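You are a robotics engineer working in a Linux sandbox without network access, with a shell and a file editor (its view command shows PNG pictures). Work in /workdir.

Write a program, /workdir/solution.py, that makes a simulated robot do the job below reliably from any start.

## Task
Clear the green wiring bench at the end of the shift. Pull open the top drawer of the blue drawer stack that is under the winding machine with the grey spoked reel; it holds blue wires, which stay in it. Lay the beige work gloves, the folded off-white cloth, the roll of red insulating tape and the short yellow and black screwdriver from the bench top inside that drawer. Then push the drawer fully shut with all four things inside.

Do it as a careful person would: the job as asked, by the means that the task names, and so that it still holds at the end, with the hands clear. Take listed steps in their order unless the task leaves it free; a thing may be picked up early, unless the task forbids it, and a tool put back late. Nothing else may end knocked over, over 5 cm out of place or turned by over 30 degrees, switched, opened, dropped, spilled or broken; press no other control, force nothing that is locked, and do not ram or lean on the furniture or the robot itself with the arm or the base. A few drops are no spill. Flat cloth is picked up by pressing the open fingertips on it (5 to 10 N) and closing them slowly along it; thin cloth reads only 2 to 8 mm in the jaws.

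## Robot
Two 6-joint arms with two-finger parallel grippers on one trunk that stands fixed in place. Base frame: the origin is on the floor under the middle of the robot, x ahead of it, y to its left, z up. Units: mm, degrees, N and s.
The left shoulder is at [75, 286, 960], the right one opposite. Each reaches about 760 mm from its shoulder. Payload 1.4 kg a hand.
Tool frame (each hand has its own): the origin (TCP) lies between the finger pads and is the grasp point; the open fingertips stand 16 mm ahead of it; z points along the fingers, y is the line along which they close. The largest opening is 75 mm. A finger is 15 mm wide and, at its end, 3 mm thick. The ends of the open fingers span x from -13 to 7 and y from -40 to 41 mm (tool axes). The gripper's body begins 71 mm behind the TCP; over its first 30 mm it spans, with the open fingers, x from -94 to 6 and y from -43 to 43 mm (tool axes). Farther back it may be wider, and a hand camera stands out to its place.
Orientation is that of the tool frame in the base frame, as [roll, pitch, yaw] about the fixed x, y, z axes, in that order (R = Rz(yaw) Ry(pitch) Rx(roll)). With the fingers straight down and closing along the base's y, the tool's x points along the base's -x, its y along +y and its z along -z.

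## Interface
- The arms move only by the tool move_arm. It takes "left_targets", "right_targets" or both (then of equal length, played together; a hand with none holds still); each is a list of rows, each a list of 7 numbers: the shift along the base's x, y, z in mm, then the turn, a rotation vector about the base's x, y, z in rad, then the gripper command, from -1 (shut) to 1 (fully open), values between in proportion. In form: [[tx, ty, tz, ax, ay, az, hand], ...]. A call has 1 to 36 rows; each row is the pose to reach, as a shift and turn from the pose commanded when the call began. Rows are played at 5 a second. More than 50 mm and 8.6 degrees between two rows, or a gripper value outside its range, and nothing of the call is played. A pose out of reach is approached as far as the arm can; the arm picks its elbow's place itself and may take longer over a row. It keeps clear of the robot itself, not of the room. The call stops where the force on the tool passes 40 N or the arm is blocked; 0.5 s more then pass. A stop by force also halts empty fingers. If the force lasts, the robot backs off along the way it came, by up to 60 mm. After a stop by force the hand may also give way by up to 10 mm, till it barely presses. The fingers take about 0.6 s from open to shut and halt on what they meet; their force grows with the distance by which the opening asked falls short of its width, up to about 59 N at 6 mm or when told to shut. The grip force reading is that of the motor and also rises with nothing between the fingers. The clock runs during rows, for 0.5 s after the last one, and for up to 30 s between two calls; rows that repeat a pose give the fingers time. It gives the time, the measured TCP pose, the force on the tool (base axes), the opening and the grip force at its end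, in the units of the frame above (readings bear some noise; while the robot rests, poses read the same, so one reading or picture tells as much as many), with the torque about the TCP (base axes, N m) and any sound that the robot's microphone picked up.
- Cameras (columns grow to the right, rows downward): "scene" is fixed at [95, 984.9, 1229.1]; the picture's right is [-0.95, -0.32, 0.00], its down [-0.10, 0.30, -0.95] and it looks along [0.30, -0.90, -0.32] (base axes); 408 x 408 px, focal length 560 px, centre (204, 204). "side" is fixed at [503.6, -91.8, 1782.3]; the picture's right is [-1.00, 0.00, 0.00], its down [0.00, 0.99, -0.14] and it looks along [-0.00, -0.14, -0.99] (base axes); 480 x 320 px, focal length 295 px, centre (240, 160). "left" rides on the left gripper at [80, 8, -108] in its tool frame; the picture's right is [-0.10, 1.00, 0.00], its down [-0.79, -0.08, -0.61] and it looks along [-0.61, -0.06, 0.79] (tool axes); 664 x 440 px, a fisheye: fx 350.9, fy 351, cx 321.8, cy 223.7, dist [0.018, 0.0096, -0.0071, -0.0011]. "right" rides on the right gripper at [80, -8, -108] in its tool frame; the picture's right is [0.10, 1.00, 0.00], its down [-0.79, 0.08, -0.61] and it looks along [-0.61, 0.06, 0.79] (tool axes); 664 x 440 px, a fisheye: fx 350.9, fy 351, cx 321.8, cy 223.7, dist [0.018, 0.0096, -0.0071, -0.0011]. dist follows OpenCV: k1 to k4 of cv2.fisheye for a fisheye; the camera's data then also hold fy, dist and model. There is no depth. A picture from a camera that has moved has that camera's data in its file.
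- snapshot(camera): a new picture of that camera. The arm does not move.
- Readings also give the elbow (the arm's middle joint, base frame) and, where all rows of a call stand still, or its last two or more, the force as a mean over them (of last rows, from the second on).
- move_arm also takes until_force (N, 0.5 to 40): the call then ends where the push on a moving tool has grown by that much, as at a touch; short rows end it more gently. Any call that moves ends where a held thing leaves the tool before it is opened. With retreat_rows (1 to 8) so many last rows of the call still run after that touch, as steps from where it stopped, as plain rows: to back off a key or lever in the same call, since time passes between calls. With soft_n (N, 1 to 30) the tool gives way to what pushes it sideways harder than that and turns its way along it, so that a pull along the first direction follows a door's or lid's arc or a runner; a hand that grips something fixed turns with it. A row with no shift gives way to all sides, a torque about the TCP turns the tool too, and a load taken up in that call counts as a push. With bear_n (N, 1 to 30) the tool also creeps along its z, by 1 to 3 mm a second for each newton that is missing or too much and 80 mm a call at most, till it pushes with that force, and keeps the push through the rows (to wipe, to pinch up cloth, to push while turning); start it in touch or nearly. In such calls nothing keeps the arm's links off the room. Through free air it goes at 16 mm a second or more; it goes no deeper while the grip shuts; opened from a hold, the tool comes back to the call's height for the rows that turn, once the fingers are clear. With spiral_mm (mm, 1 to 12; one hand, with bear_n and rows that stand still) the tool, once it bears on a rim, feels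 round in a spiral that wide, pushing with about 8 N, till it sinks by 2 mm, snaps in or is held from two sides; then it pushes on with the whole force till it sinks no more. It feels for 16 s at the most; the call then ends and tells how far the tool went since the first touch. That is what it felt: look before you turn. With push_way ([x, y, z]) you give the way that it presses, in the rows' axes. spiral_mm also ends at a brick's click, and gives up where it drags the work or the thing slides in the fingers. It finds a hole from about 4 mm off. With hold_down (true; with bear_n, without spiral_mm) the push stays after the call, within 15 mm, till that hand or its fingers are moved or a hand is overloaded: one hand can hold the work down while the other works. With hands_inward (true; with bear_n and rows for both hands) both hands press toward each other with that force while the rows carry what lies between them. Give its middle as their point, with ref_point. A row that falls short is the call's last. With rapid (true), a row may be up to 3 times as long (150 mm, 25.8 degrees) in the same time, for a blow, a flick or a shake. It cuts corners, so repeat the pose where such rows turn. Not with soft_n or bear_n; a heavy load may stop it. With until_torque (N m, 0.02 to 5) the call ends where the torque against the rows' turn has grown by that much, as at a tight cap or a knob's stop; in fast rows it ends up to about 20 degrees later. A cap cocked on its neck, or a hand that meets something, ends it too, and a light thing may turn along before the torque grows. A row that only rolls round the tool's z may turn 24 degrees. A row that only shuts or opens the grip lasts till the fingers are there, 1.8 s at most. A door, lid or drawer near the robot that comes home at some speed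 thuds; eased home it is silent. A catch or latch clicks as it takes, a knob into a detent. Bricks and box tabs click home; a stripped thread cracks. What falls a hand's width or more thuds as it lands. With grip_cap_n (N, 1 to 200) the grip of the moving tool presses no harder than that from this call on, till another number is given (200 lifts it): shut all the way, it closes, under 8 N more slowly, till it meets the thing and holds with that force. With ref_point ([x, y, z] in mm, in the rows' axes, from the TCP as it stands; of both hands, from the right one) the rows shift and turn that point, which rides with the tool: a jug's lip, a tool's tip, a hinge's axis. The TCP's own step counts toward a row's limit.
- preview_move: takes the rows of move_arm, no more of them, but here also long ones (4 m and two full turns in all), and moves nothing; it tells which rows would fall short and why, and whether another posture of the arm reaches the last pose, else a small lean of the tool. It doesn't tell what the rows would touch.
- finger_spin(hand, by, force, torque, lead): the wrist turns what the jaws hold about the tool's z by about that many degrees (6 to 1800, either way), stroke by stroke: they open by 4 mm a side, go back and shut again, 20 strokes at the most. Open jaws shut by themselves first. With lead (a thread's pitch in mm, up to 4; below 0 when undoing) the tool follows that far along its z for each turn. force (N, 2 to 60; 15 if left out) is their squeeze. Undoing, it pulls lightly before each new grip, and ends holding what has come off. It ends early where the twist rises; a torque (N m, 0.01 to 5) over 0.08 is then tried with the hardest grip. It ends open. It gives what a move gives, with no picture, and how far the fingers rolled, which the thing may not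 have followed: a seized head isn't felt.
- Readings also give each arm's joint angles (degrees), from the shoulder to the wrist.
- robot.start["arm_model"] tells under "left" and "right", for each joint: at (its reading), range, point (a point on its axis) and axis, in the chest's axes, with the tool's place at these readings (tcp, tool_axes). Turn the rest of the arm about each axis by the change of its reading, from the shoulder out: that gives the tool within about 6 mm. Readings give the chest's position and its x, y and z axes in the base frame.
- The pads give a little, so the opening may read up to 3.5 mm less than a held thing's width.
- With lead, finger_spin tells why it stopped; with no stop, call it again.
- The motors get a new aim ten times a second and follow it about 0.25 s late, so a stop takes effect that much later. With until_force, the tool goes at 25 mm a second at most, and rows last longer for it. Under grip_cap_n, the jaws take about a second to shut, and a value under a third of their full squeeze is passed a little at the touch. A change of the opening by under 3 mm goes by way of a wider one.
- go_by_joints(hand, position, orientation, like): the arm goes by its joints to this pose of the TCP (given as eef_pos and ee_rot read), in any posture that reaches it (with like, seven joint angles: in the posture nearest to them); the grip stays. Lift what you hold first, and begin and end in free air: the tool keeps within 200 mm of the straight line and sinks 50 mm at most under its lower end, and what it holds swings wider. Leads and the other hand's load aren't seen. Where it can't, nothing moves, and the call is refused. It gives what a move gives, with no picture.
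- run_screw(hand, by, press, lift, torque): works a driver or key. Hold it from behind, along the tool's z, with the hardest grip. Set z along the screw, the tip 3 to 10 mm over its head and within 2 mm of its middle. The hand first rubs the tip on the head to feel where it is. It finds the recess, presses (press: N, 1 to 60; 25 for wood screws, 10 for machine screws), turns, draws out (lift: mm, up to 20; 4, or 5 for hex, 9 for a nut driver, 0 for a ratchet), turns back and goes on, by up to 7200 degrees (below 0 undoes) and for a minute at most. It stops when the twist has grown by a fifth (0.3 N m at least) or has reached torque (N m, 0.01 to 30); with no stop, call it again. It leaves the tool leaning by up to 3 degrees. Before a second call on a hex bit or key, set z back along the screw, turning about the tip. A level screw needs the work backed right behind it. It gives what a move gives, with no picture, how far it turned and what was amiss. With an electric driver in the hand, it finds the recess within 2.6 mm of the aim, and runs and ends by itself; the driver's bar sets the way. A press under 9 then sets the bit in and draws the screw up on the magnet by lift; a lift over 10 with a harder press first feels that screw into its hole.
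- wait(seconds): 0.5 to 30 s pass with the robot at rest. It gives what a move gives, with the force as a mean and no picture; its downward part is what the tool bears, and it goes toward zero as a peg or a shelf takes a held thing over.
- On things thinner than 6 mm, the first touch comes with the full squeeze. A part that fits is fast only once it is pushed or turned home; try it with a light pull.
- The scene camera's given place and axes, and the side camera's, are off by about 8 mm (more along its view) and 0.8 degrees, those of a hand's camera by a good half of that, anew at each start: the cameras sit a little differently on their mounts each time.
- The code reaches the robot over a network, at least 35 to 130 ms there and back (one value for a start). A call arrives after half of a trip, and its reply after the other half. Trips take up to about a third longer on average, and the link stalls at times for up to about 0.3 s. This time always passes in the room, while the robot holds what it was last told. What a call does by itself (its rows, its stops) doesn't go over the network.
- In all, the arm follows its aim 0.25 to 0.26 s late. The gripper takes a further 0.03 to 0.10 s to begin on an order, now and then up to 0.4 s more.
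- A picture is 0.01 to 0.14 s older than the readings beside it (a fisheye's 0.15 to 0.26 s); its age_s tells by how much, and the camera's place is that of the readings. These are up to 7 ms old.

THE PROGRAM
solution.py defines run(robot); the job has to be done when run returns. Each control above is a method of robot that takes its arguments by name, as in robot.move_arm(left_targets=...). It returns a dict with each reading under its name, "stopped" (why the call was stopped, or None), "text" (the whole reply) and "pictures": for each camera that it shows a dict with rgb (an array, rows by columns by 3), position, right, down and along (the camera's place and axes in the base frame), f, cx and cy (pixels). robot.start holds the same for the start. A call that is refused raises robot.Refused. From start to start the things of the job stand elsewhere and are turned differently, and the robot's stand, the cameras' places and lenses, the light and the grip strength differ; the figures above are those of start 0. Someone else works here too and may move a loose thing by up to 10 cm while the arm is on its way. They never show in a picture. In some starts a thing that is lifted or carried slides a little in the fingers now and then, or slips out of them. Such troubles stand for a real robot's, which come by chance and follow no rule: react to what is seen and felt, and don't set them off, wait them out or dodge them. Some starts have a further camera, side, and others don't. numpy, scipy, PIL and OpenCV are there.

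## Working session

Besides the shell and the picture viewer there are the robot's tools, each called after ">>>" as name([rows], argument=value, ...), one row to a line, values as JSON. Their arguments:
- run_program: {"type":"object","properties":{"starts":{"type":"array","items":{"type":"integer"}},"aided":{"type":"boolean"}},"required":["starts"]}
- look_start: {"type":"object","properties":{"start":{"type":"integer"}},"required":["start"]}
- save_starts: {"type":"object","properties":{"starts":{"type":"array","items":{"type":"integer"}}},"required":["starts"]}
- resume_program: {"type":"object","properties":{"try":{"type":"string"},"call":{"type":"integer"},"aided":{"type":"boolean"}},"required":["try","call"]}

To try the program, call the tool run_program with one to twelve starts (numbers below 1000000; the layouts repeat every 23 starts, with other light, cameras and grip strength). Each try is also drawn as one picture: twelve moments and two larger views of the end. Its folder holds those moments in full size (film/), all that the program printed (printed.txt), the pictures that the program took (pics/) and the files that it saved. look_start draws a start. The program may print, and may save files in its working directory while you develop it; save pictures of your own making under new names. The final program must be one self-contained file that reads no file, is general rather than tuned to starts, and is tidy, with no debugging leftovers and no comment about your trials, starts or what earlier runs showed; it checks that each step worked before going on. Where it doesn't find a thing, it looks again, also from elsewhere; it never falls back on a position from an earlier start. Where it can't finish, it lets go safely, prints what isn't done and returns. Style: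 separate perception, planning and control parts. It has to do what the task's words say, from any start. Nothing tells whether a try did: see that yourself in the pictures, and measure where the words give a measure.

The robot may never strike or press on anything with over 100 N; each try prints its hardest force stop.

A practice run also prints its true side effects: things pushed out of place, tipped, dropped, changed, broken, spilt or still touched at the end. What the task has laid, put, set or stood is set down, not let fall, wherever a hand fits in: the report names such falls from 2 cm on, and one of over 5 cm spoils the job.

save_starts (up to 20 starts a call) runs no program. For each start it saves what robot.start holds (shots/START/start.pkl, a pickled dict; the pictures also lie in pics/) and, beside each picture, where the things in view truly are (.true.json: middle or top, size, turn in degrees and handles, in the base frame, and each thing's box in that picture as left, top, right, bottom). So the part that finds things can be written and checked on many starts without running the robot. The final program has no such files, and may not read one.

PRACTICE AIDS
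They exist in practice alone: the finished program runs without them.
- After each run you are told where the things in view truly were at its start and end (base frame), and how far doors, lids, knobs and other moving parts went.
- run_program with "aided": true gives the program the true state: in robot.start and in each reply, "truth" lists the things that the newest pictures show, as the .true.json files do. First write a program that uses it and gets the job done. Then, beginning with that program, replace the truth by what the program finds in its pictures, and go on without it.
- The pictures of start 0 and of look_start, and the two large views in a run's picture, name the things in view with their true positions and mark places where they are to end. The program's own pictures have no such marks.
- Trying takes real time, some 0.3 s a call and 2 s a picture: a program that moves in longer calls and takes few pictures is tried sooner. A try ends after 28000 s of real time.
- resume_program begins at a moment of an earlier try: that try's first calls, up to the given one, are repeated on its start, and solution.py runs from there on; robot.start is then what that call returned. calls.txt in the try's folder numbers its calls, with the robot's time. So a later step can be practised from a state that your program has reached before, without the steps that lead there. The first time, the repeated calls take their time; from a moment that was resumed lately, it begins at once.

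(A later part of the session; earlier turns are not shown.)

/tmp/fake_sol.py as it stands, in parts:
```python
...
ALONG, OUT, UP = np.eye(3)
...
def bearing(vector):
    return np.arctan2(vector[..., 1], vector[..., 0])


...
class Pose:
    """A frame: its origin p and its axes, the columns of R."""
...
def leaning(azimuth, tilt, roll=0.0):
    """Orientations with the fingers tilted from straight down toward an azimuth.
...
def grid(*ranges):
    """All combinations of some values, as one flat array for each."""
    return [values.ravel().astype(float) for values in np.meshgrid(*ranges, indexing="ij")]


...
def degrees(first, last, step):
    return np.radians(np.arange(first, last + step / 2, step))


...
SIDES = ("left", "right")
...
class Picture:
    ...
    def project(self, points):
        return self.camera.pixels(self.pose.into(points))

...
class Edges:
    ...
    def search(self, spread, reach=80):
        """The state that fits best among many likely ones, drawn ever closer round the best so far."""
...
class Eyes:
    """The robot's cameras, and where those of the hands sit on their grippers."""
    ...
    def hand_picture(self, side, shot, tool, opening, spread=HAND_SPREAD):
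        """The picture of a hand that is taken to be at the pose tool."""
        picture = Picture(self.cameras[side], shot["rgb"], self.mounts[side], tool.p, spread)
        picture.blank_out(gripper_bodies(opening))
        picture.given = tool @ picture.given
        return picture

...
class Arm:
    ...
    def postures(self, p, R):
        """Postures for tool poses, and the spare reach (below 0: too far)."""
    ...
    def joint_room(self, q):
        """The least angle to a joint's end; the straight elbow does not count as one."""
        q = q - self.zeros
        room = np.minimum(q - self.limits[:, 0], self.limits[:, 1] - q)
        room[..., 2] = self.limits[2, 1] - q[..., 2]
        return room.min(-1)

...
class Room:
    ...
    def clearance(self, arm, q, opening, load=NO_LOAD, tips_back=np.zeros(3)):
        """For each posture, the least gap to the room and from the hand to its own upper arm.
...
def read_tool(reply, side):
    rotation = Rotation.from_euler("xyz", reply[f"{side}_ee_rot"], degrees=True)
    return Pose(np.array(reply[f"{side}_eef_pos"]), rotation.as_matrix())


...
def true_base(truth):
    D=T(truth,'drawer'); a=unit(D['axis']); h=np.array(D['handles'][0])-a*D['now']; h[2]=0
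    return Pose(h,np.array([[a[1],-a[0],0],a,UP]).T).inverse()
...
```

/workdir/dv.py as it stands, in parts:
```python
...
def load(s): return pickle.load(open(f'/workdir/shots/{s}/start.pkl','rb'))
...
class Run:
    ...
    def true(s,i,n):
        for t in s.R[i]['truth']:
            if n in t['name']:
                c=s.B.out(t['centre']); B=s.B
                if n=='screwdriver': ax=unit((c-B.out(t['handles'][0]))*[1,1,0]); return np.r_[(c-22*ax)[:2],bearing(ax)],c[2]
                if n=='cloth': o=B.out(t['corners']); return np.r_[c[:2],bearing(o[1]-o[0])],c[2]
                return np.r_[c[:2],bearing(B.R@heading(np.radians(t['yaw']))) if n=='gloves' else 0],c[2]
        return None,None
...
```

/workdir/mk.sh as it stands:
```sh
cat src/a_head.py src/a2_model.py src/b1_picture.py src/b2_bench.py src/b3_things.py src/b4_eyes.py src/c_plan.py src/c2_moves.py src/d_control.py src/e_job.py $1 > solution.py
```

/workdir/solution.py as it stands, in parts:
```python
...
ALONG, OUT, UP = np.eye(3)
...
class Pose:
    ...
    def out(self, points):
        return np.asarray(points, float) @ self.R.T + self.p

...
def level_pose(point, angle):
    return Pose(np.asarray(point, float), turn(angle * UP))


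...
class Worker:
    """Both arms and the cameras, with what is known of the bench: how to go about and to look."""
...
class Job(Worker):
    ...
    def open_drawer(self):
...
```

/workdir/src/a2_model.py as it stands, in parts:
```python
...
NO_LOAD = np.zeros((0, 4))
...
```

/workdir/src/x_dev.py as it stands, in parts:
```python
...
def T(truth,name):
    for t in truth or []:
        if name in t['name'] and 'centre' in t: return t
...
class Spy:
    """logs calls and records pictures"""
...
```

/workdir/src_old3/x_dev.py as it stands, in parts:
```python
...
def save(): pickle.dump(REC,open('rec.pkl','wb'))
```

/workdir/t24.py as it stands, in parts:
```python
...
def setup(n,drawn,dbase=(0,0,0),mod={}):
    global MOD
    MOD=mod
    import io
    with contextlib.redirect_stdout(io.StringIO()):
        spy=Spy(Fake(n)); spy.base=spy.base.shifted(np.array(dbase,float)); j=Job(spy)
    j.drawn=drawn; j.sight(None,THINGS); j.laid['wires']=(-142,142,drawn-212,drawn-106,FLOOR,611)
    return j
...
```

View /workdir/v/w94.png

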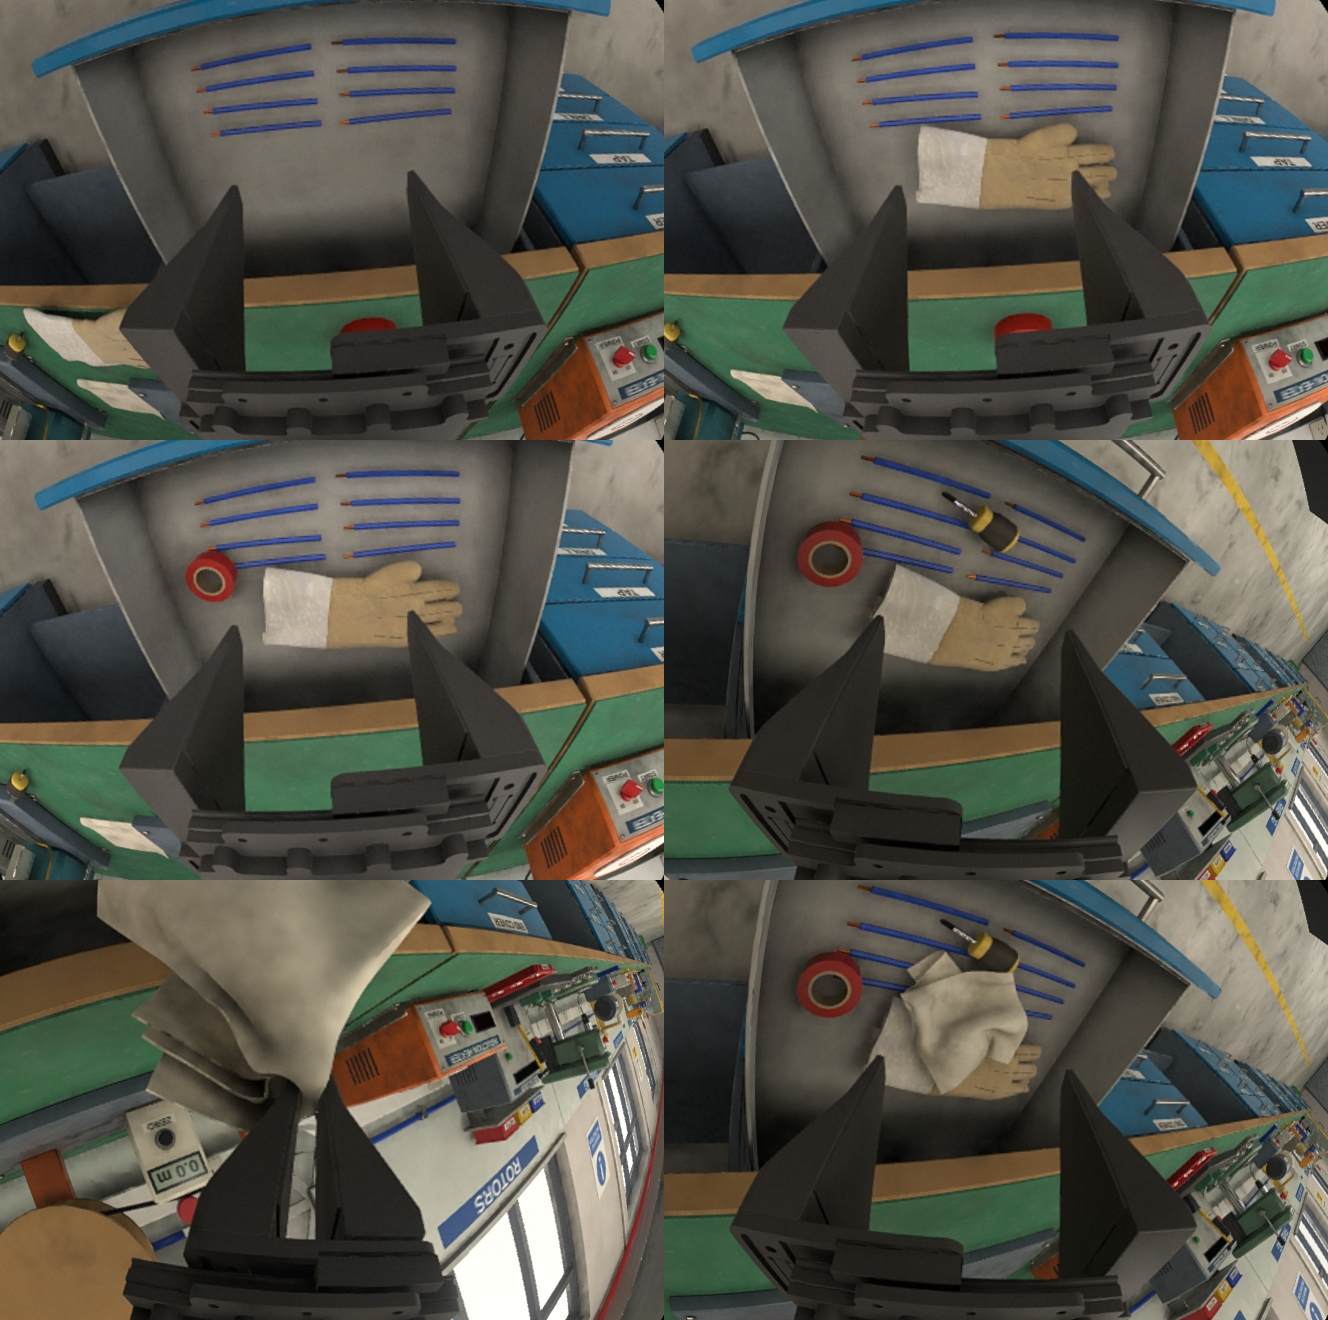

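```bash
cd /workdir && ls runs/016_start94 runs/016_start94/pics | head -20; tail -3 runs/016_start94/calls.txt; cat > src/y_reopen.py <<'EOF'

def run(robot):
    import pickle
    old=pickle.loads(START)
    st=dict(old); st.update({k:v for k,v in robot.start.items() if k.startswith(('left_','right_'))})
    class R:
        start=old; Refused=robot.Refused
        def __getattr__(s,k): return getattr(robot,k)
    spy=Spy(R()); Worker.find_base=lambda s:(level_pose(np.array(BASE[:3]),np.radians(BASE[3])),st)
    with open('log.txt','w') as f, contextlib.redirect_stdout(f):
        job=Job(spy)
        for h in job.hands: h.width=min(h.opening,75)
        job.open_drawer()
    B=spy.base; D=T(spy.shot['truth'],'drawer')
    for t in spy.shot['truth']:
        if 'centre' in t: print(t['name'],(B.out(t['centre'])-D['now']*OUT).round(),t.get('yaw'),t.get('tilt'))
EOF
python - <<'EOF'
import os,pickle
os.system('sh mk.sh src/x_dev.py')
s=open('solution.py').read()
import zlib,base64
st=pickle.load(open('runs/016_start94/start.pkl','rb'))
s+=f"\nimport zlib,base64\nSTART=zlib.decompress(base64.b64decode({base64.b64encode(zlib.compress(pickle.dumps(st)))!r}))\nBASE=[-186,532.3,0,-90.1]\n"+open('src/y_reopen.py').read()
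open('solution.py','w').write(s); print(len(s))
EOF
```

```text
runs/016_start94:
calls.txt
film
film.png
log.txt
pics
printed.txt
rec.pkl
solution.py
start.pkl

runs/016_start94/pics:
000_left.json
000_left.png
000_right.json
000_right.png
000_scene.json
000_scene.png
000_side.json
000_side.png
263 500.7 s move_arm
264 500.8 s snapshot
265 510.6 s move_arm
2496543
```

>>> resume_program(try="016_start94", call=265, aided=true)

```text
start 94: the program ran to its end; ended at 572 s after 19 calls; force stops 1, the hardest at 40 N; side effects: spare leadnavy was pushed out of place; picture: runs/017_start94/film.png
truly, at the start (base frame, mm): blue wire drawer middle [745.0, 190.0, 641.0], slid to 0.0 (shut 0.0, open 400.0); work gloves middle [604.0, -67.0, 813.0], turned 90.0 degrees; wiping cloth middle [830.0, -230.0, 803.0], its own corners [[896.0, -296.0, 801.0], [897.0, -290.0, 803.0], [893.0, -290.0, 804.0], [889.0, -294.0, 806.0]], 27% lying open; insulating tape middle [610.0, 212.0, 809.0], turned -60.0 degrees; stubby screwdriver middle [628.0, -319.0, 816.0], turned 124.0 degrees
truly, at the end (base frame, mm): blue wire drawer middle [468.0, 190.0, 641.0], slid to 277.5 (shut 0.0, open 400.0); work gloves middle [518.0, 231.0, 632.0], turned 86.0 degrees; blue wire drawer top [512.0, 190.0, 605.0], turned -90.0 degrees; wiping cloth middle [458.0, 184.0, 639.0], its own corners [[432.0, 114.0, 612.0], [538.0, 180.0, 663.0], [538.0, 174.0, 667.0], [535.0, 164.0, 670.0]], 19% lying open; insulating tape middle [460.0, 41.0, 618.0], turned -139.0 degrees; stubby screwdriver middle [382.0, 177.0, 621.0], turned -101.0 degrees; motor wire middle [365.0, 112.0, 608.0], turned -90.0 degrees; motor wire middle [401.0, 112.0, 608.0], turned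 -91.0 degrees; motor wire middle [366.0, 270.0, 608.0], turned -92.0 degrees; motor wire middle [431.0, 110.0, 608.0], turned -93.0 degrees; motor wire middle [399.0, 276.0, 608.0], turned -91.0 degrees; motor wire middle [427.0, 273.0, 608.0], turned -91.0 degrees; motor wire middle [457.0, 112.0, 608.0], turned -92.0 degrees; motor wire middle [459.0, 270.0, 608.0], turned -87.0 degrees; lead coiler zero button middle [782.0, 140.0, 870.0], slid to -0.0 (shut 0.0, open 4.0)
truly, parts that move: blue wire drawer slides from 0 (shut) to 400 (open) mm: 0 at the start, 0 to 278.1 on the way, 277.5 at the end; lead coiler zero button slides from 0 (shut) to 4 (open) mm: -0 at the start, -0 to -0 on the way, -0 at the end; gland drawer slides from 0 (shut) to 400 (open) mm: 0 at the start, 0 to 0 on the way, 0 at the end; bearing heater power switch turns from 0 (shut) to 90 (open) degrees: 0 at the start, 0 to 0 on the way, 0 at the end; solder drawer slides from 0 (shut) to 400 (open) mm: 0 at the start, 0 to 0 on the way, 0 at the end; lead coiler crank turns from 0 (shut) to 360 (open) degrees: 0 at the start, 0 to 0 on the way, 0 at the end; terminal crimper power switch turns from 0 (shut) to 90 (open) degrees: 0 at the start, 0 to 0 on the way, 0 at the end; terminal crimper crimp button slides from 0 (shut) to 4 (open) mm: -0 at the start, -0 to -0 on the way, -0 at the end
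blue wire drawer [   0. -214.  641.] None None
work gloves [  41. -264.  632.] 86.0 16
wiping cloth [  -6. -204.  639.] None None
insulating tape [-149. -206.  618.] -139.0 7
stubby screwdriver [ -13. -128.  621.] -101.0 22
motor wire [ -78. -112.  608.] -90.0 60
motor wire [ -78. -148.  608.] -91.0 0
motor wire [  80. -112.  608.] -92.0 0
motor wire [ -80. -178.  608.] -93.0 60
motor wire [  86. -146.  608.] -91.0 0
motor wire [  83. -174.  608.] -91.0 0
motor wire [ -78. -204.  608.] -92.0 0
motor wire [  80. -206.  608.] -87.0 0
lead coiler zero button [ -50. -528.  870.] None None
```

```bash
cd /workdir && cat > t35.py <<'EOF'
import sys,pickle,os
exec(open('/tmp/fake_sol.py').read())
for run in sorted(os.listdir('runs')):
    if run[:3] in ('013','014','015','016') and os.path.exists(f'runs/{run}/rec.pkl'):
        rec=pickle.load(open(f'runs/{run}/rec.pkl','rb')); B=true_base(rec[0]['truth']); out=set()
        for i,r in enumerate(rec):
            D=T(r['truth'],'drawer'); t=T(r['truth'],'motor wire')
            if t and abs(t['tilt'])>3: out.add((tuple((B.out(t['centre'])-D['now']*OUT).round(-1).astype(int).tolist()),t['tilt'],i))
        if out: print(run,sorted(out)[:4])
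EOF
python t35.py; python - <<'EOF'
import json,glob,collections
c=collections.Counter()
for f in glob.glob('/workdir/shots/*/pics/*.true.json')+glob.glob('/workdir/shots/*/*.true.json'):
    d=json.load(open(f)); d=d if isinstance(d,list) else d.get('things',d)
    for t in d: c[t['name']]+=1
print(c)
EOF
ls runs/016_start94/film
```

```text
015_start61 [((80, -210, 610), 10, 24)]
Counter({'blue wire drawer': 160, 'work gloves': 160, 'wiping cloth': 160, 'insulating tape': 160, 'stubby screwdriver': 160, 'terminal crimper power switch': 104, 'lead coiler zero button': 68, 'terminal crimper crimp button': 48, 'terminal crimper ram': 48, 'motor wire': 16, 'wire tray': 4})
00_0s.png
01_44s.png
02_60s.png
03_108s.png
04_129s.png
05_164s.png
06_197s.png
07_247s.png
08_291s.png
09_366s.png
10_435s.png
11_511s.png
```

```bash
cd /workdir && python - <<'EOF'
import pickle
from PIL import Image
import numpy as np
rec=pickle.load(open('/workdir/runs/016_start94/rec.pkl','rb'))
ims=[np.asarray(rec[i]['pic']['rgb']).astype('uint8') for i in (5,16,20,22,25,26)]
Image.fromarray(np.vstack([np.hstack(ims[i:i+2]) for i in (0,2,4)])).save('/workdir/v/w94b.png')
EOF
```

```text
(no output)
```

View /workdir/v/w94b.png

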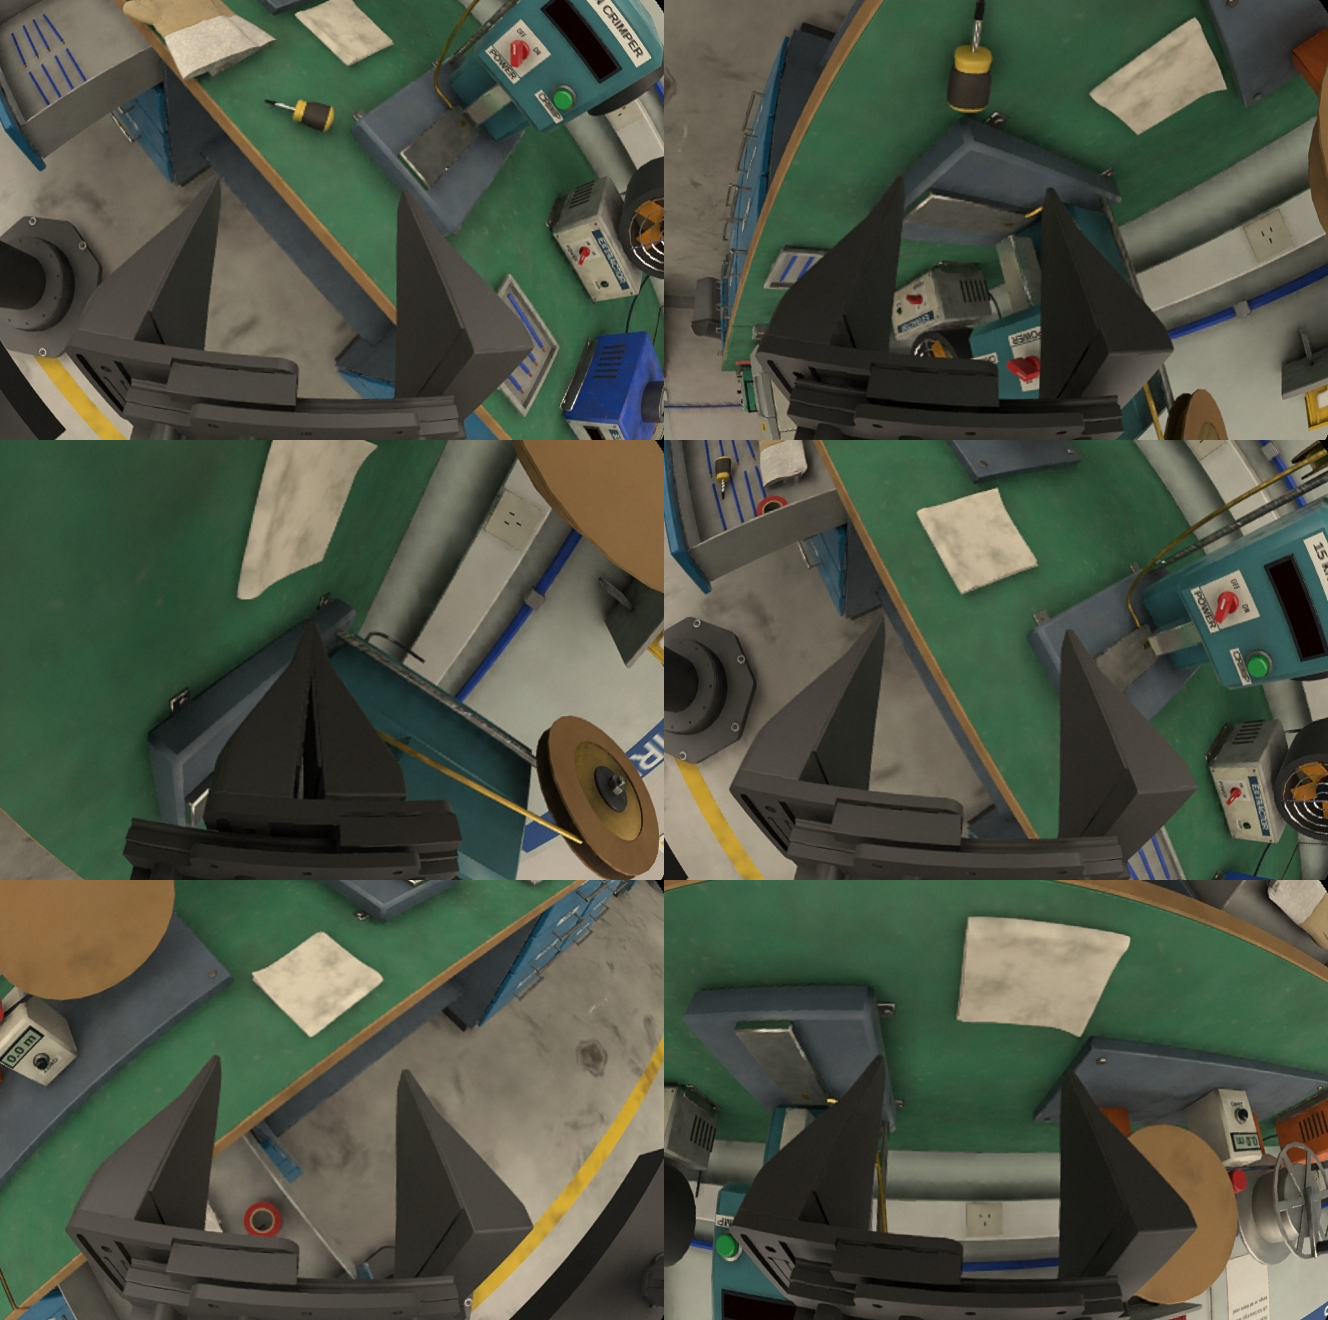

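```bash
cd /workdir && cat > t36.py <<'EOF'
exec(open('t24.py').read().split("if __name__=='__main__':\n  for")[0])
# where can each arm set down, for tilts of the grasp
for n,drawn in ((0,374),(1,374),(4,374),(6,374),(12,374),(20,374),(3,347),(8,347),(2,276)):
    j=setup(n,drawn); j.things={}
    print(n,j.base.p.round(),np.degrees(bearing(j.base.R[:,0])).round())
    rows={}
    for h in j.hands:
        room=j.room(h,None,True)
        xs=np.arange(150,-151,-30); ys=np.arange(15,drawn-80,35)
        for y in ys:
            s=''
            for x in xs:
                az,tilt,roll=grid(degrees(0,330,30),degrees(0,49,7),[0,np.pi])
                axes=leaning(az,tilt,roll); on=np.array([x,y,622.])
                q,left=h.arm.postures(on,axes); ok=(left>17)&(h.arm.joint_room(q)>.08)
                if ok.any():
                    ok[ok]=room.clearance(h.arm,q[ok],75,NO_LOAD,10*UP)>10
                s+=str(int(np.degrees(tilt[ok].min())/7+.5)) if ok.any() else '.'
            rows.setdefault(y,[]).append(s)
    for y,r in rows.items(): print('   %4d'%y,*r,'W' if drawn-225<y<drawn-95 else '',sep='  ')
EOF
python t36.py
```

```text
0 [-440.  431.    0.] -45.0
     15  .....66555.  .........5.  
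     50  .665554444.  .....65532.  
     85  .5544333124  .....65531.  
    120  .4321000014  .....65500.  
    155  53110000004  .....64300.  W
    190  53000000004  .....64310.  W
    225  42000000014  .....64531.  W
    260  42222222224  .......554.  W
1 [-390.  481.    0.] -45.0
     15  ...........  .......555.  
     50  ....666555.  ....654322.  
     85  .6655544445  ....643100.  
    120  .5444333124  ....543000.  
    155  .4321000014  ...6542000.  W
    190  43100000004  ...6541000.  W
    225  52000000014  ...6542101.  W
    260  42222222224  .....55444.  W
4 [-390.  431.    0.] -45.0
     15  ...6655555.  .......555.  
     50  .6554444334  ....543322.  
     85  .4433310024  ...6543000.  
    120  43100000014  ...6541000.  
    155  42000000004  ...6541000.  W
    190  50000000004  ...6541000.  W
    225  41000000014  ...6543101.  W
    260  42222222224  .....55444.  W
6 [-440.  481.    0.] -45.0
     15  ...........  .........5.  
     50  ......6665.  ......6543.  
     85  ..66555444.  .....65531.  
    120  .6554433324  .....65530.  
    155  .5433100024  .....65500.  W
    190  64110000004  .....64600.  W
    225  53000000014  .....64321.  W
    260  .2222222224  .......554.  W
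12 [-490.  431.    0.] -45.0
     15  ......6655.  ...........  
     50  ...6655444.  ........6..  
     85  .6654443334  ........6..  
    120  .5443100014  ........6..  
    155  .4311000004  ...........  W
    190  54000000004  ...........  W
    225  52000000014  ........6..  W
    260  42222222224  ........6..  W
20 [-291.  531.    0.] -45.0
     15  ...........  ....6555555  
     50  ...........  .6543210024  
     85  ...6666666.  .6541000004  
    120  .555544455.  .5430000004  
    155  .444332333.  65430000004  W
    190  .4300010145  65410000004  W
    225  43000000034  65311000014  W
    260  .222222222.  ..444442224  W
3 [-290.  431.    0.] -45.0
     15  .655555555.  ....5555555  
     50  .444433334.  65432000024  
     85  .331001022.  65430000004  
    120  42100000014  65300000004  
    155  40000000004  64300000004  W
    190  41000000014  64321000014  W
    225  42111111124  .6553311124  W
    260  ...........  ....6555555  
8 [-240.  481.    0.] -45.0
     15  ...........  ..555555555  
     50  .655555566.  54320000024  
     85  .444444445.  53100000004  
    120  .331111233.  53000000004  
    155  43100000134  52000000004  W
    190  43000000034  51100000014  W
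    225  .211111112.  53331111124  W
    260  ...........  ...55555555  
2 [-190.  531.    0.] -90.0
     15  5555555555.  .........6.  
     50  4200000033.  ......6554.  
     85  42000000034  .....65....  W
    120  42000000025  ....654....  W
    155  42111111124  .......2...  W
    190  55555555555  ...........  
```

```bash
cd /workdir && cat > t37.py <<'EOF'
import re,os,sys,pickle,numpy as np
exec(open('/tmp/fake_sol.py').read())
for run in sorted(os.listdir('runs')):
    if run[:3] in ('015','016') and os.path.exists(f'runs/{run}/rec.pkl'):
        L=open(f'runs/{run}/log.txt').read(); m=re.search(r'base \[(.*?)\] (\S+)',L); st=pickle.load(open(f'runs/{run}/start.pkl','rb'))
        base=level_pose(np.array(m[1].split(),float),np.radians(float(m[2]))); cmd={s[0]:(base@read_tool(st,s)).p for s in SIDES}
        out=[]; big=[]; g=9; lost=set()
        for l in L.splitlines():
            if 'grip gloves' in l: g=-1; out.append(last)
            m=re.match(r'(.) #(\d+) \d+s (.) n\d+ d=\[(.*?)\] p=\[(.*?)\]',l)
            if m:
                d,p=(np.array(x.split(),float) for x in (m[4],m[5])); s=m[3]; cmd[s]=cmd[s]+d; last=(cmd[s]-p).round().astype(int).tolist(); g+=1
                if 'out of reach' in l: lost.add(s)
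                if g<3: out.append(('?' if s in lost else '')+str(last))
                elif np.linalg.norm(last)>33 and s not in lost: big.append((m[2],last))
                if 'commanded pose is now' in l or 'stopped in' in l: cmd[s]=p; lost.discard(s)
        print(run,*out[:4],'big',len(big),big[:3])
EOF
python t37.py
```

```text
015_start47 [0, 0, -2] [-2, -5, 36] [1, -7, 4] [1, -7, 4] big 0 []
015_start51 [0, 0, 0] [0, -3, 33] [1, -4, 2] [0, -5, 3] big 0 []
015_start53 [-1, 0, 2] [-2, -5, 33] [1, -6, 2] [1, -7, 4] big 0 []
015_start55 [1, 0, -3] [0, -6, 36] [-3, 29, -91] [-8, 44, -130] big 2 [('162', [217, 358, -13]), ('187', [87, 70, 8])]
015_start56 [23, 26, -89] [4, 0, 32] [-2, 4, 9] [1, 4, 9] big 10 [('13', [-38, 0, 28]), ('274', [9, 6, -34]), ('275', [10, 2, -39])]
015_start57 [0, -1, 6] [0, -3, 36] [2, -4, 5] [3, -8, 12] big 0 []
015_start59 [0, 0, 0] [0, -3, 32] [1, -5, 3] [1, -5, 3] big 0 []
015_start61 [-1, 0, -4] [-3, -2, 28] [-1, -5, 4] [-1, -10, 8] big 2 [('13', [12, 33, -4]), ('224', [-6, -33, 22])]
015_start64 [-1, -1, 6] [-2, -3, 29] [-1, -6, 4] [-2, -12, 8] big 3 [('11', [2, 35, -9]), ('12', [2, 45, -12]), ('13', [5, 34, -8])]
015_start65 [-1, 1, 0] [-2, -5, 32] [1, -5, 3] [1, -6, 4] big 0 []
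015_start72 [4, 36, 51] ?[3, 34, 84] ?[5, 34, 50] ?[5, 36, 46] big 0 []
015_start77 big 0 []
016_start51 [-2, 1, -3] [-4, -3, 33] [0, -2, 10] [1, -4, 6] big 0 []
016_start55 [0, -1, 1] [-1, -4, 36] [1, -2, 14] [5, -5, 21] big 0 []
016_start56 [0, 0, 1] ?[-2, -3, 46] [1, 1, 8] ?[2, -9, -104] big 0 []
016_start77 [1, -1, 0] [0, -3, 38] [2, -2, 13] [2, -3, 16] big 0 []
016_start94 [1, 1, -7] [-2, -4, 28] [1, -2, 22] [-3, -8, 8] big 0 []
016_start95 [0, 176, 0] ?[-1, 173, 30] ?[2, 175, 5] ?[4, 172, 15] big 0 []
```

```bash
cd /workdir && cat > t38.py <<'EOF'
import sys,pickle,re,types
exec(open('/tmp/fake_sol.py').read())
from PIL import Image
run='016_start94'
rec=pickle.load(open(f'runs/{run}/rec.pkl','rb')); st=pickle.load(open(f'runs/{run}/start.pkl','rb'))
print(T(rec[3]['truth'],'drawer'))
eyes=Eyes(types.SimpleNamespace(start=st)); ims=[]
for i in (3,19):
    r=rec[i]; p=eyes.hand_picture(r['cam'],r['pic'],Pose(*r['tool']),r['opening']); p.error=r['error']
    im=cv2.resize(np.asarray(r['pic']['rgb']).astype('uint8'),None,fx=2,fy=2,interpolation=cv2.INTER_CUBIC)
    for x in (-220,-200,200,220):
        pts=np.array([[x,y,737.] for y in range(0,220,15)])
        for u in p.project(pts):
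            if np.isfinite(u).all(): cv2.circle(im,tuple((u*2+.5).round().astype(int)),1,(255,0,0) if abs(x)==220 else (255,255,0),-1)
    ims.append(im[:620])
Image.fromarray(np.vstack(ims)).save('v/wall.png')
EOF
python t38.py
```

```text
{'name': 'blue wire drawer', 'centre': [471.0, 190.0, 641.0], 'handles': [[257.0, 190.0, 699.0]], 'moves': 'slides', 'axis': [-1.0, 0.0, 0.0], 'now': 274.4, 'shut_open': [0.0, 400.0]}
```

View /workdir/v/wall.png

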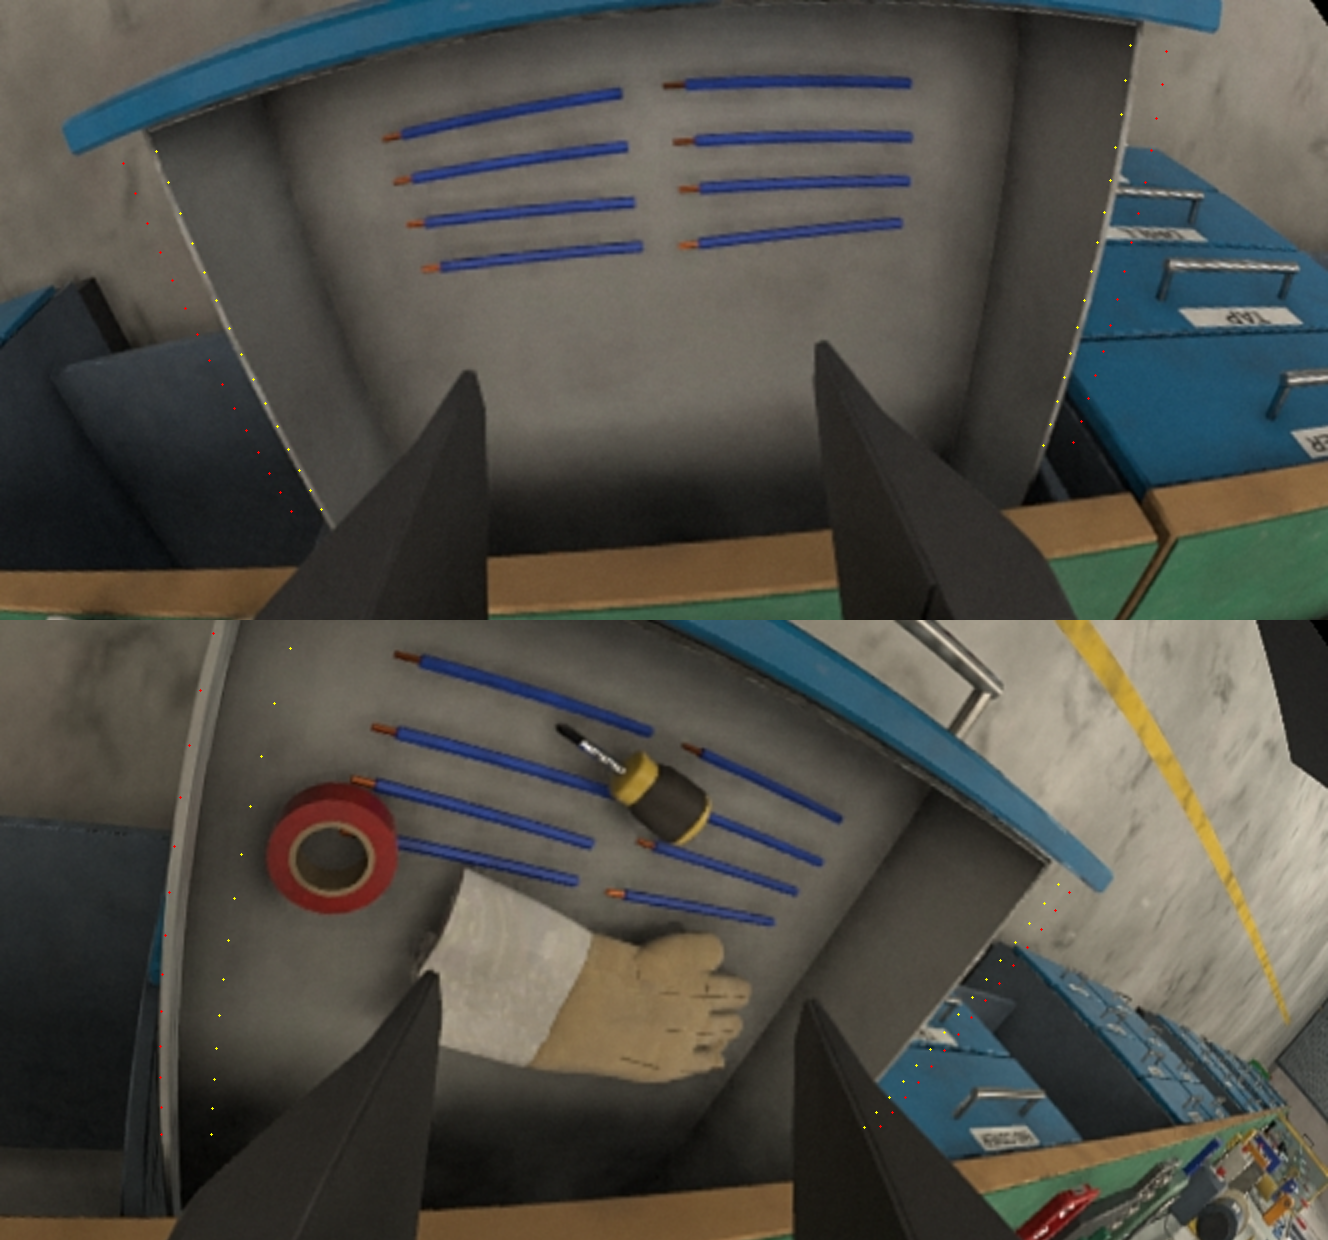

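```bash
cd /workdir; wc -l src/*.py; cat mk.sh; cat src/a_head.py; cat src/a2_model.py
```

```text
    64 src/a2_model.py
   147 src/a_head.py
   242 src/b1_picture.py
    83 src/b2_bench.py
   226 src/b3_things.py
    42 src/b4_eyes.py
   299 src/c2_moves.py
   208 src/c_plan.py
   161 src/d_control.py
   437 src/e_job.py
    99 src/x_dev.py
    16 src/y_reopen.py
  2024 total
cat src/a_head.py src/a2_model.py src/b1_picture.py src/b2_bench.py src/b3_things.py src/b4_eyes.py src/c_plan.py src/c2_moves.py src/d_control.py src/e_job.py $1 > solution.py
"""Clear the wiring bench: open the drawer, lay four things in it, push it shut.

Parts: geometry helpers, perception, planning, control, and the job itself.
Units are mm, degrees in the constants and radians inside.

The bench frame has its origin on the floor under the middle of the shut
drawer's handle, x along the bench (to the left for one who faces it), y out of
the bench along the drawer's runners and z up.
"""
import contextlib
import itertools
from dataclasses import dataclass, replace

import cv2
import numpy as np
from scipy import linalg, ndimage
from scipy.spatial.transform import Rotation

# =============================================================================
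# Geometry helpers
# =============================================================================

ALONG, OUT, UP = np.eye(3)


class Failure(Exception):
    """A step of the job cannot be done."""


class Setback(Exception):
    """A step of the job did not work, and may be tried again."""


def unit(v):
    v = np.asarray(v, float)
    return v / np.maximum(np.linalg.norm(v, axis=-1, keepdims=True), 1e-12)


def turn(vector):
    """Rotation matrix of a rotation vector."""
    return Rotation.from_rotvec(vector).as_matrix()


def turn_vector(matrix):
    return Rotation.from_matrix(matrix).as_rotvec()


def heading(angle):
    """Level unit vector(s) at an angle from the x axis."""
    angle = np.asarray(angle, float)
    return np.stack([np.cos(angle), np.sin(angle), np.zeros_like(angle)], -1)


def bearing(vector):
    return np.arctan2(vector[..., 1], vector[..., 0])


def wrap(angle, period=2 * np.pi):
    return (angle + period / 2) % period - period / 2


@dataclass
class Pose:
    """A frame: its origin p and its axes, the columns of R."""
    p: np.ndarray
    R: np.ndarray

    def out(self, points):
        return np.asarray(points, float) @ self.R.T + self.p

    def into(self, points):
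        return (np.asarray(points, float) - self.p) @ self.R

    def __matmul__(self, other):
        return Pose(self.out(other.p), self.R @ other.R)

    def inverse(self):
        return Pose(-self.p @ self.R, self.R.T)

    def shifted(self, shift):
        return Pose(self.p + shift, self.R)

    def moved(self, move):
        """Turned about its origin by the first three values, and shifted by the last three."""
        return Pose(self.p + move[3:], turn(move[:3]) @ self.R)

    def backed(self, distance):
        return self.shifted(-distance * self.R[:, 2])

    def toward(self, other, part):
        swing = turn_vector(other.R @ self.R.T)
        return Pose(self.p + part * (other.p - self.p), turn(part * swing) @ self.R)

    def gap(self, other):
        """Distance and angle to another pose."""
        return np.linalg.norm(other.p - self.p), np.linalg.norm(turn_vector(other.R @ self.R.T))


def level_pose(point, angle):
    return Pose(np.asarray(point, float), turn(angle * UP))


def tool_axes(way, closing):
    """Orientation with the fingers along one direction, closing as near as can be along another."""
    z = unit(way)
    y = unit(closing - z * np.sum(closing * z, -1, keepdims=True))
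    return np.stack([np.cross(y, z), y, np.broadcast_to(z, y.shape)], -1)


def leaning(azimuth, tilt, roll=0.0):
    """Orientations with the fingers tilted from straight down toward an azimuth.

    With no roll they close along a level line, and the camera is on the lower side.
    """
    azimuth, tilt, roll = np.broadcast_arrays(azimuth, tilt, roll)
    way = heading(azimuth) * np.sin(tilt)[..., None] - UP * np.cos(tilt)[..., None]
    level = heading(azimuth + np.pi / 2)
    return tool_axes(way, level * np.cos(roll)[..., None] + np.cross(way, level) * np.sin(roll)[..., None])


def moved_box(box, shift):
    return tuple(np.add(box, np.repeat(shift, 2)))


def box_round(points, margin=0.0):
    return tuple(np.ravel([np.min(points, 0) - margin, np.max(points, 0) + margin], order="F"))


def box_middle(box):
    return np.reshape(box, (3, 2)).mean(1)


def grid(*ranges):
    """All combinations of some values, as one flat array for each."""
    return [values.ravel().astype(float) for values in np.meshgrid(*ranges, indexing="ij")]


def level_grid(area, height, step):
    """Points on a level area (x, x, y, y), in rows."""
    x, y = np.meshgrid(np.arange(area[0], area[1] + 1e-6, step), np.arange(area[2], area[3] + 1e-6, step))
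    return np.stack([x, y, np.full_like(x, height)], -1)


def degrees(first, last, step):
    return np.radians(np.arange(first, last + step / 2, step))


# =============================================================================
# The work place and the robot (boxes are x, x, y, y, z, z)
# =============================================================================

TOP = 800.0                 # height of the bench top
EDGE = -22.0                # y of its front edge
HANDLE = 699.0              # height of the drawer's handle
FLOOR = 605.0               # height of the drawer's floor
INSIDE = (-200, 200, -460, -55)     # of the shut drawer
PULLS = (380, 350, 320, 300, 280)   # how far the drawer may be drawn; its runners end at 400
AJAR = 0.1                  # stands for a drawer that may or may not be shut

MAT = (-1500, 252, -712, -23.5, 795.5, TOP)
BOARD = (-1500, 256, -23, EDGE, 759, 795.5)         # the wooden edge under the mat
LABELS = [(-75, 75, -35, -35, 715, 744), (-75, 75, -35, -35, 552, 581)]     # of the top drawer and the next
STACK = (-238, 241, -51, -35, 98, 592)              # fronts of the lower drawers
BAR = (88, 6.2)                                     # a handle's half length and radius
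HANDLES = (536, 163)                                # height of the second handle, and drop to the next
FLANGE = (-228.6, -247, 998, 109)                   # middle and radius of the wooden reel's face
FURNITURE = [(-1600, 1200, -750, EDGE, 759, TOP),   # bench top
             (-238, 800, -700, -35, 0, 760),        # drawer stacks
             (-95, 95, -35, 8, 0, 545)]             # handles of the lower drawers
DRAWER = [(-238, 239, -52, -35, 590, 747), (-220, 220, -460, -35, 595, FLOOR),  # front, floor
          (-220, -200, -460, -35, 595, 737), (200, 220, -460, -35, 595, 737)]   # sides
ROUND_HANDLE = (-92, 92, -35, 7, HANDLE - 9, HANDLE + 9)
MACHINES = [(-338.5, 220, -440, -201, TOP, 819),      # winder: plate
            (-767, -570, -458, -143.5, TOP, 838),     # crimper: plate
            (-90, 0, -355, -255, 820, 965),         # winder: counter
            (95, 165, -280, -185, 1040, 1110),      # winder: crank
            (-745, -615, -440, -320, 840, 1140),    # crimper: column
            (-745, -615, -440, -165, 940, 1140),    # crimper: head
            (-665, -595, -540, -270, 1120, 1400),   # crimper: reel
            (310, 620, -480, -130, TOP, 930)]       # heater on the next bench
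REELS = [(-228, 1000, 112, -385, -245), (125, 1000, 108, -385, -265)]   # x, z, radius, y, y

FINGER = np.array([(-44, 0, -38.5), (-7.6, 0, 15.3), (4.9, 0, 15.9), (7.3, 1.6, 14.2),      # its outline, from
                   (7.7, 6.2, -13.3), (7.7, 21.7, -50.5), (8.5, 22.6, -59.6)])              # the pad's plane

# How far things may be off, as square roots of covariances, in radians and mm.
MOUNT_SPREAD = np.diag(np.repeat([0.008, 4.0], 3))      # a hand's camera on its gripper
FIXED_SPREAD = np.diag(np.repeat([0.014, 8.0], 3))      # a fixed camera
HAND_SPREAD = np.diag(np.repeat([0.045, 6.0], 3))       # a tool from its reading
REMNANT_SPREAD = np.diag(np.repeat([0.013, 5.5], 3))    # the same, once the joints' zeros are known
ZEROS_SPREAD = np.diag([0.014, 0.006, 0.009, 0.05, 0.028, 0.04]) + np.outer([0, -0.027, -0.038, 0, 0, 0], np.eye(6)[3])
EDGE_NOISE = 2.5                # pixels

TRUNK = [(-90, 171, -438, 438, 780, 858), (-70, 70, -70, 70, 0, 785),   # in the base frame
         (-85, -20, -32, 32, 850, 2000)]
BENCH_AREAS = [(-130, 170, -195, -25), (-620, -360, -195, -25), (-400, -120, -195, -25),     # its free parts
               (-565, -345, -420, -195), (60, 250, -195, -25), (-760, -560, -140, -25)]
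THINGS = ("gloves", "cloth", "tape", "screwdriver")
GRIPS = {"handle": (5, 20), "gloves": (12, 42), "cloth": (1.2, 25),     # openings that tell a good grip
         "tape": (52, 68), "screwdriver": (24, 42)}
HANG = 115.0                # how far the cloth hangs below the TCP
GLOVES_SPAN = 140.0         # how far the gloves stand out ahead of it
SIDES = ("left", "right")
CAMERA = np.array([80.0, 0.0, -108.0])  # about where a hand's camera is, in the tool frame
FULL_OPENING = 75.0
TIP = np.array([-3.0, 0.0, 16.0])       # the middle of the fingers' ends, in the tool frame
REST = {"left": np.radians([75, 105, 100, 80, 0, 0]), "right": np.radians([-75, 105, 100, 80, 0, 0])}
NO_LOAD = np.zeros((0, 4))
JOINT_WEIGHTS = np.array([500.0, 450.0, 400.0, 260.0, 200.0, 140.0])    # mm of travel for a radian
```

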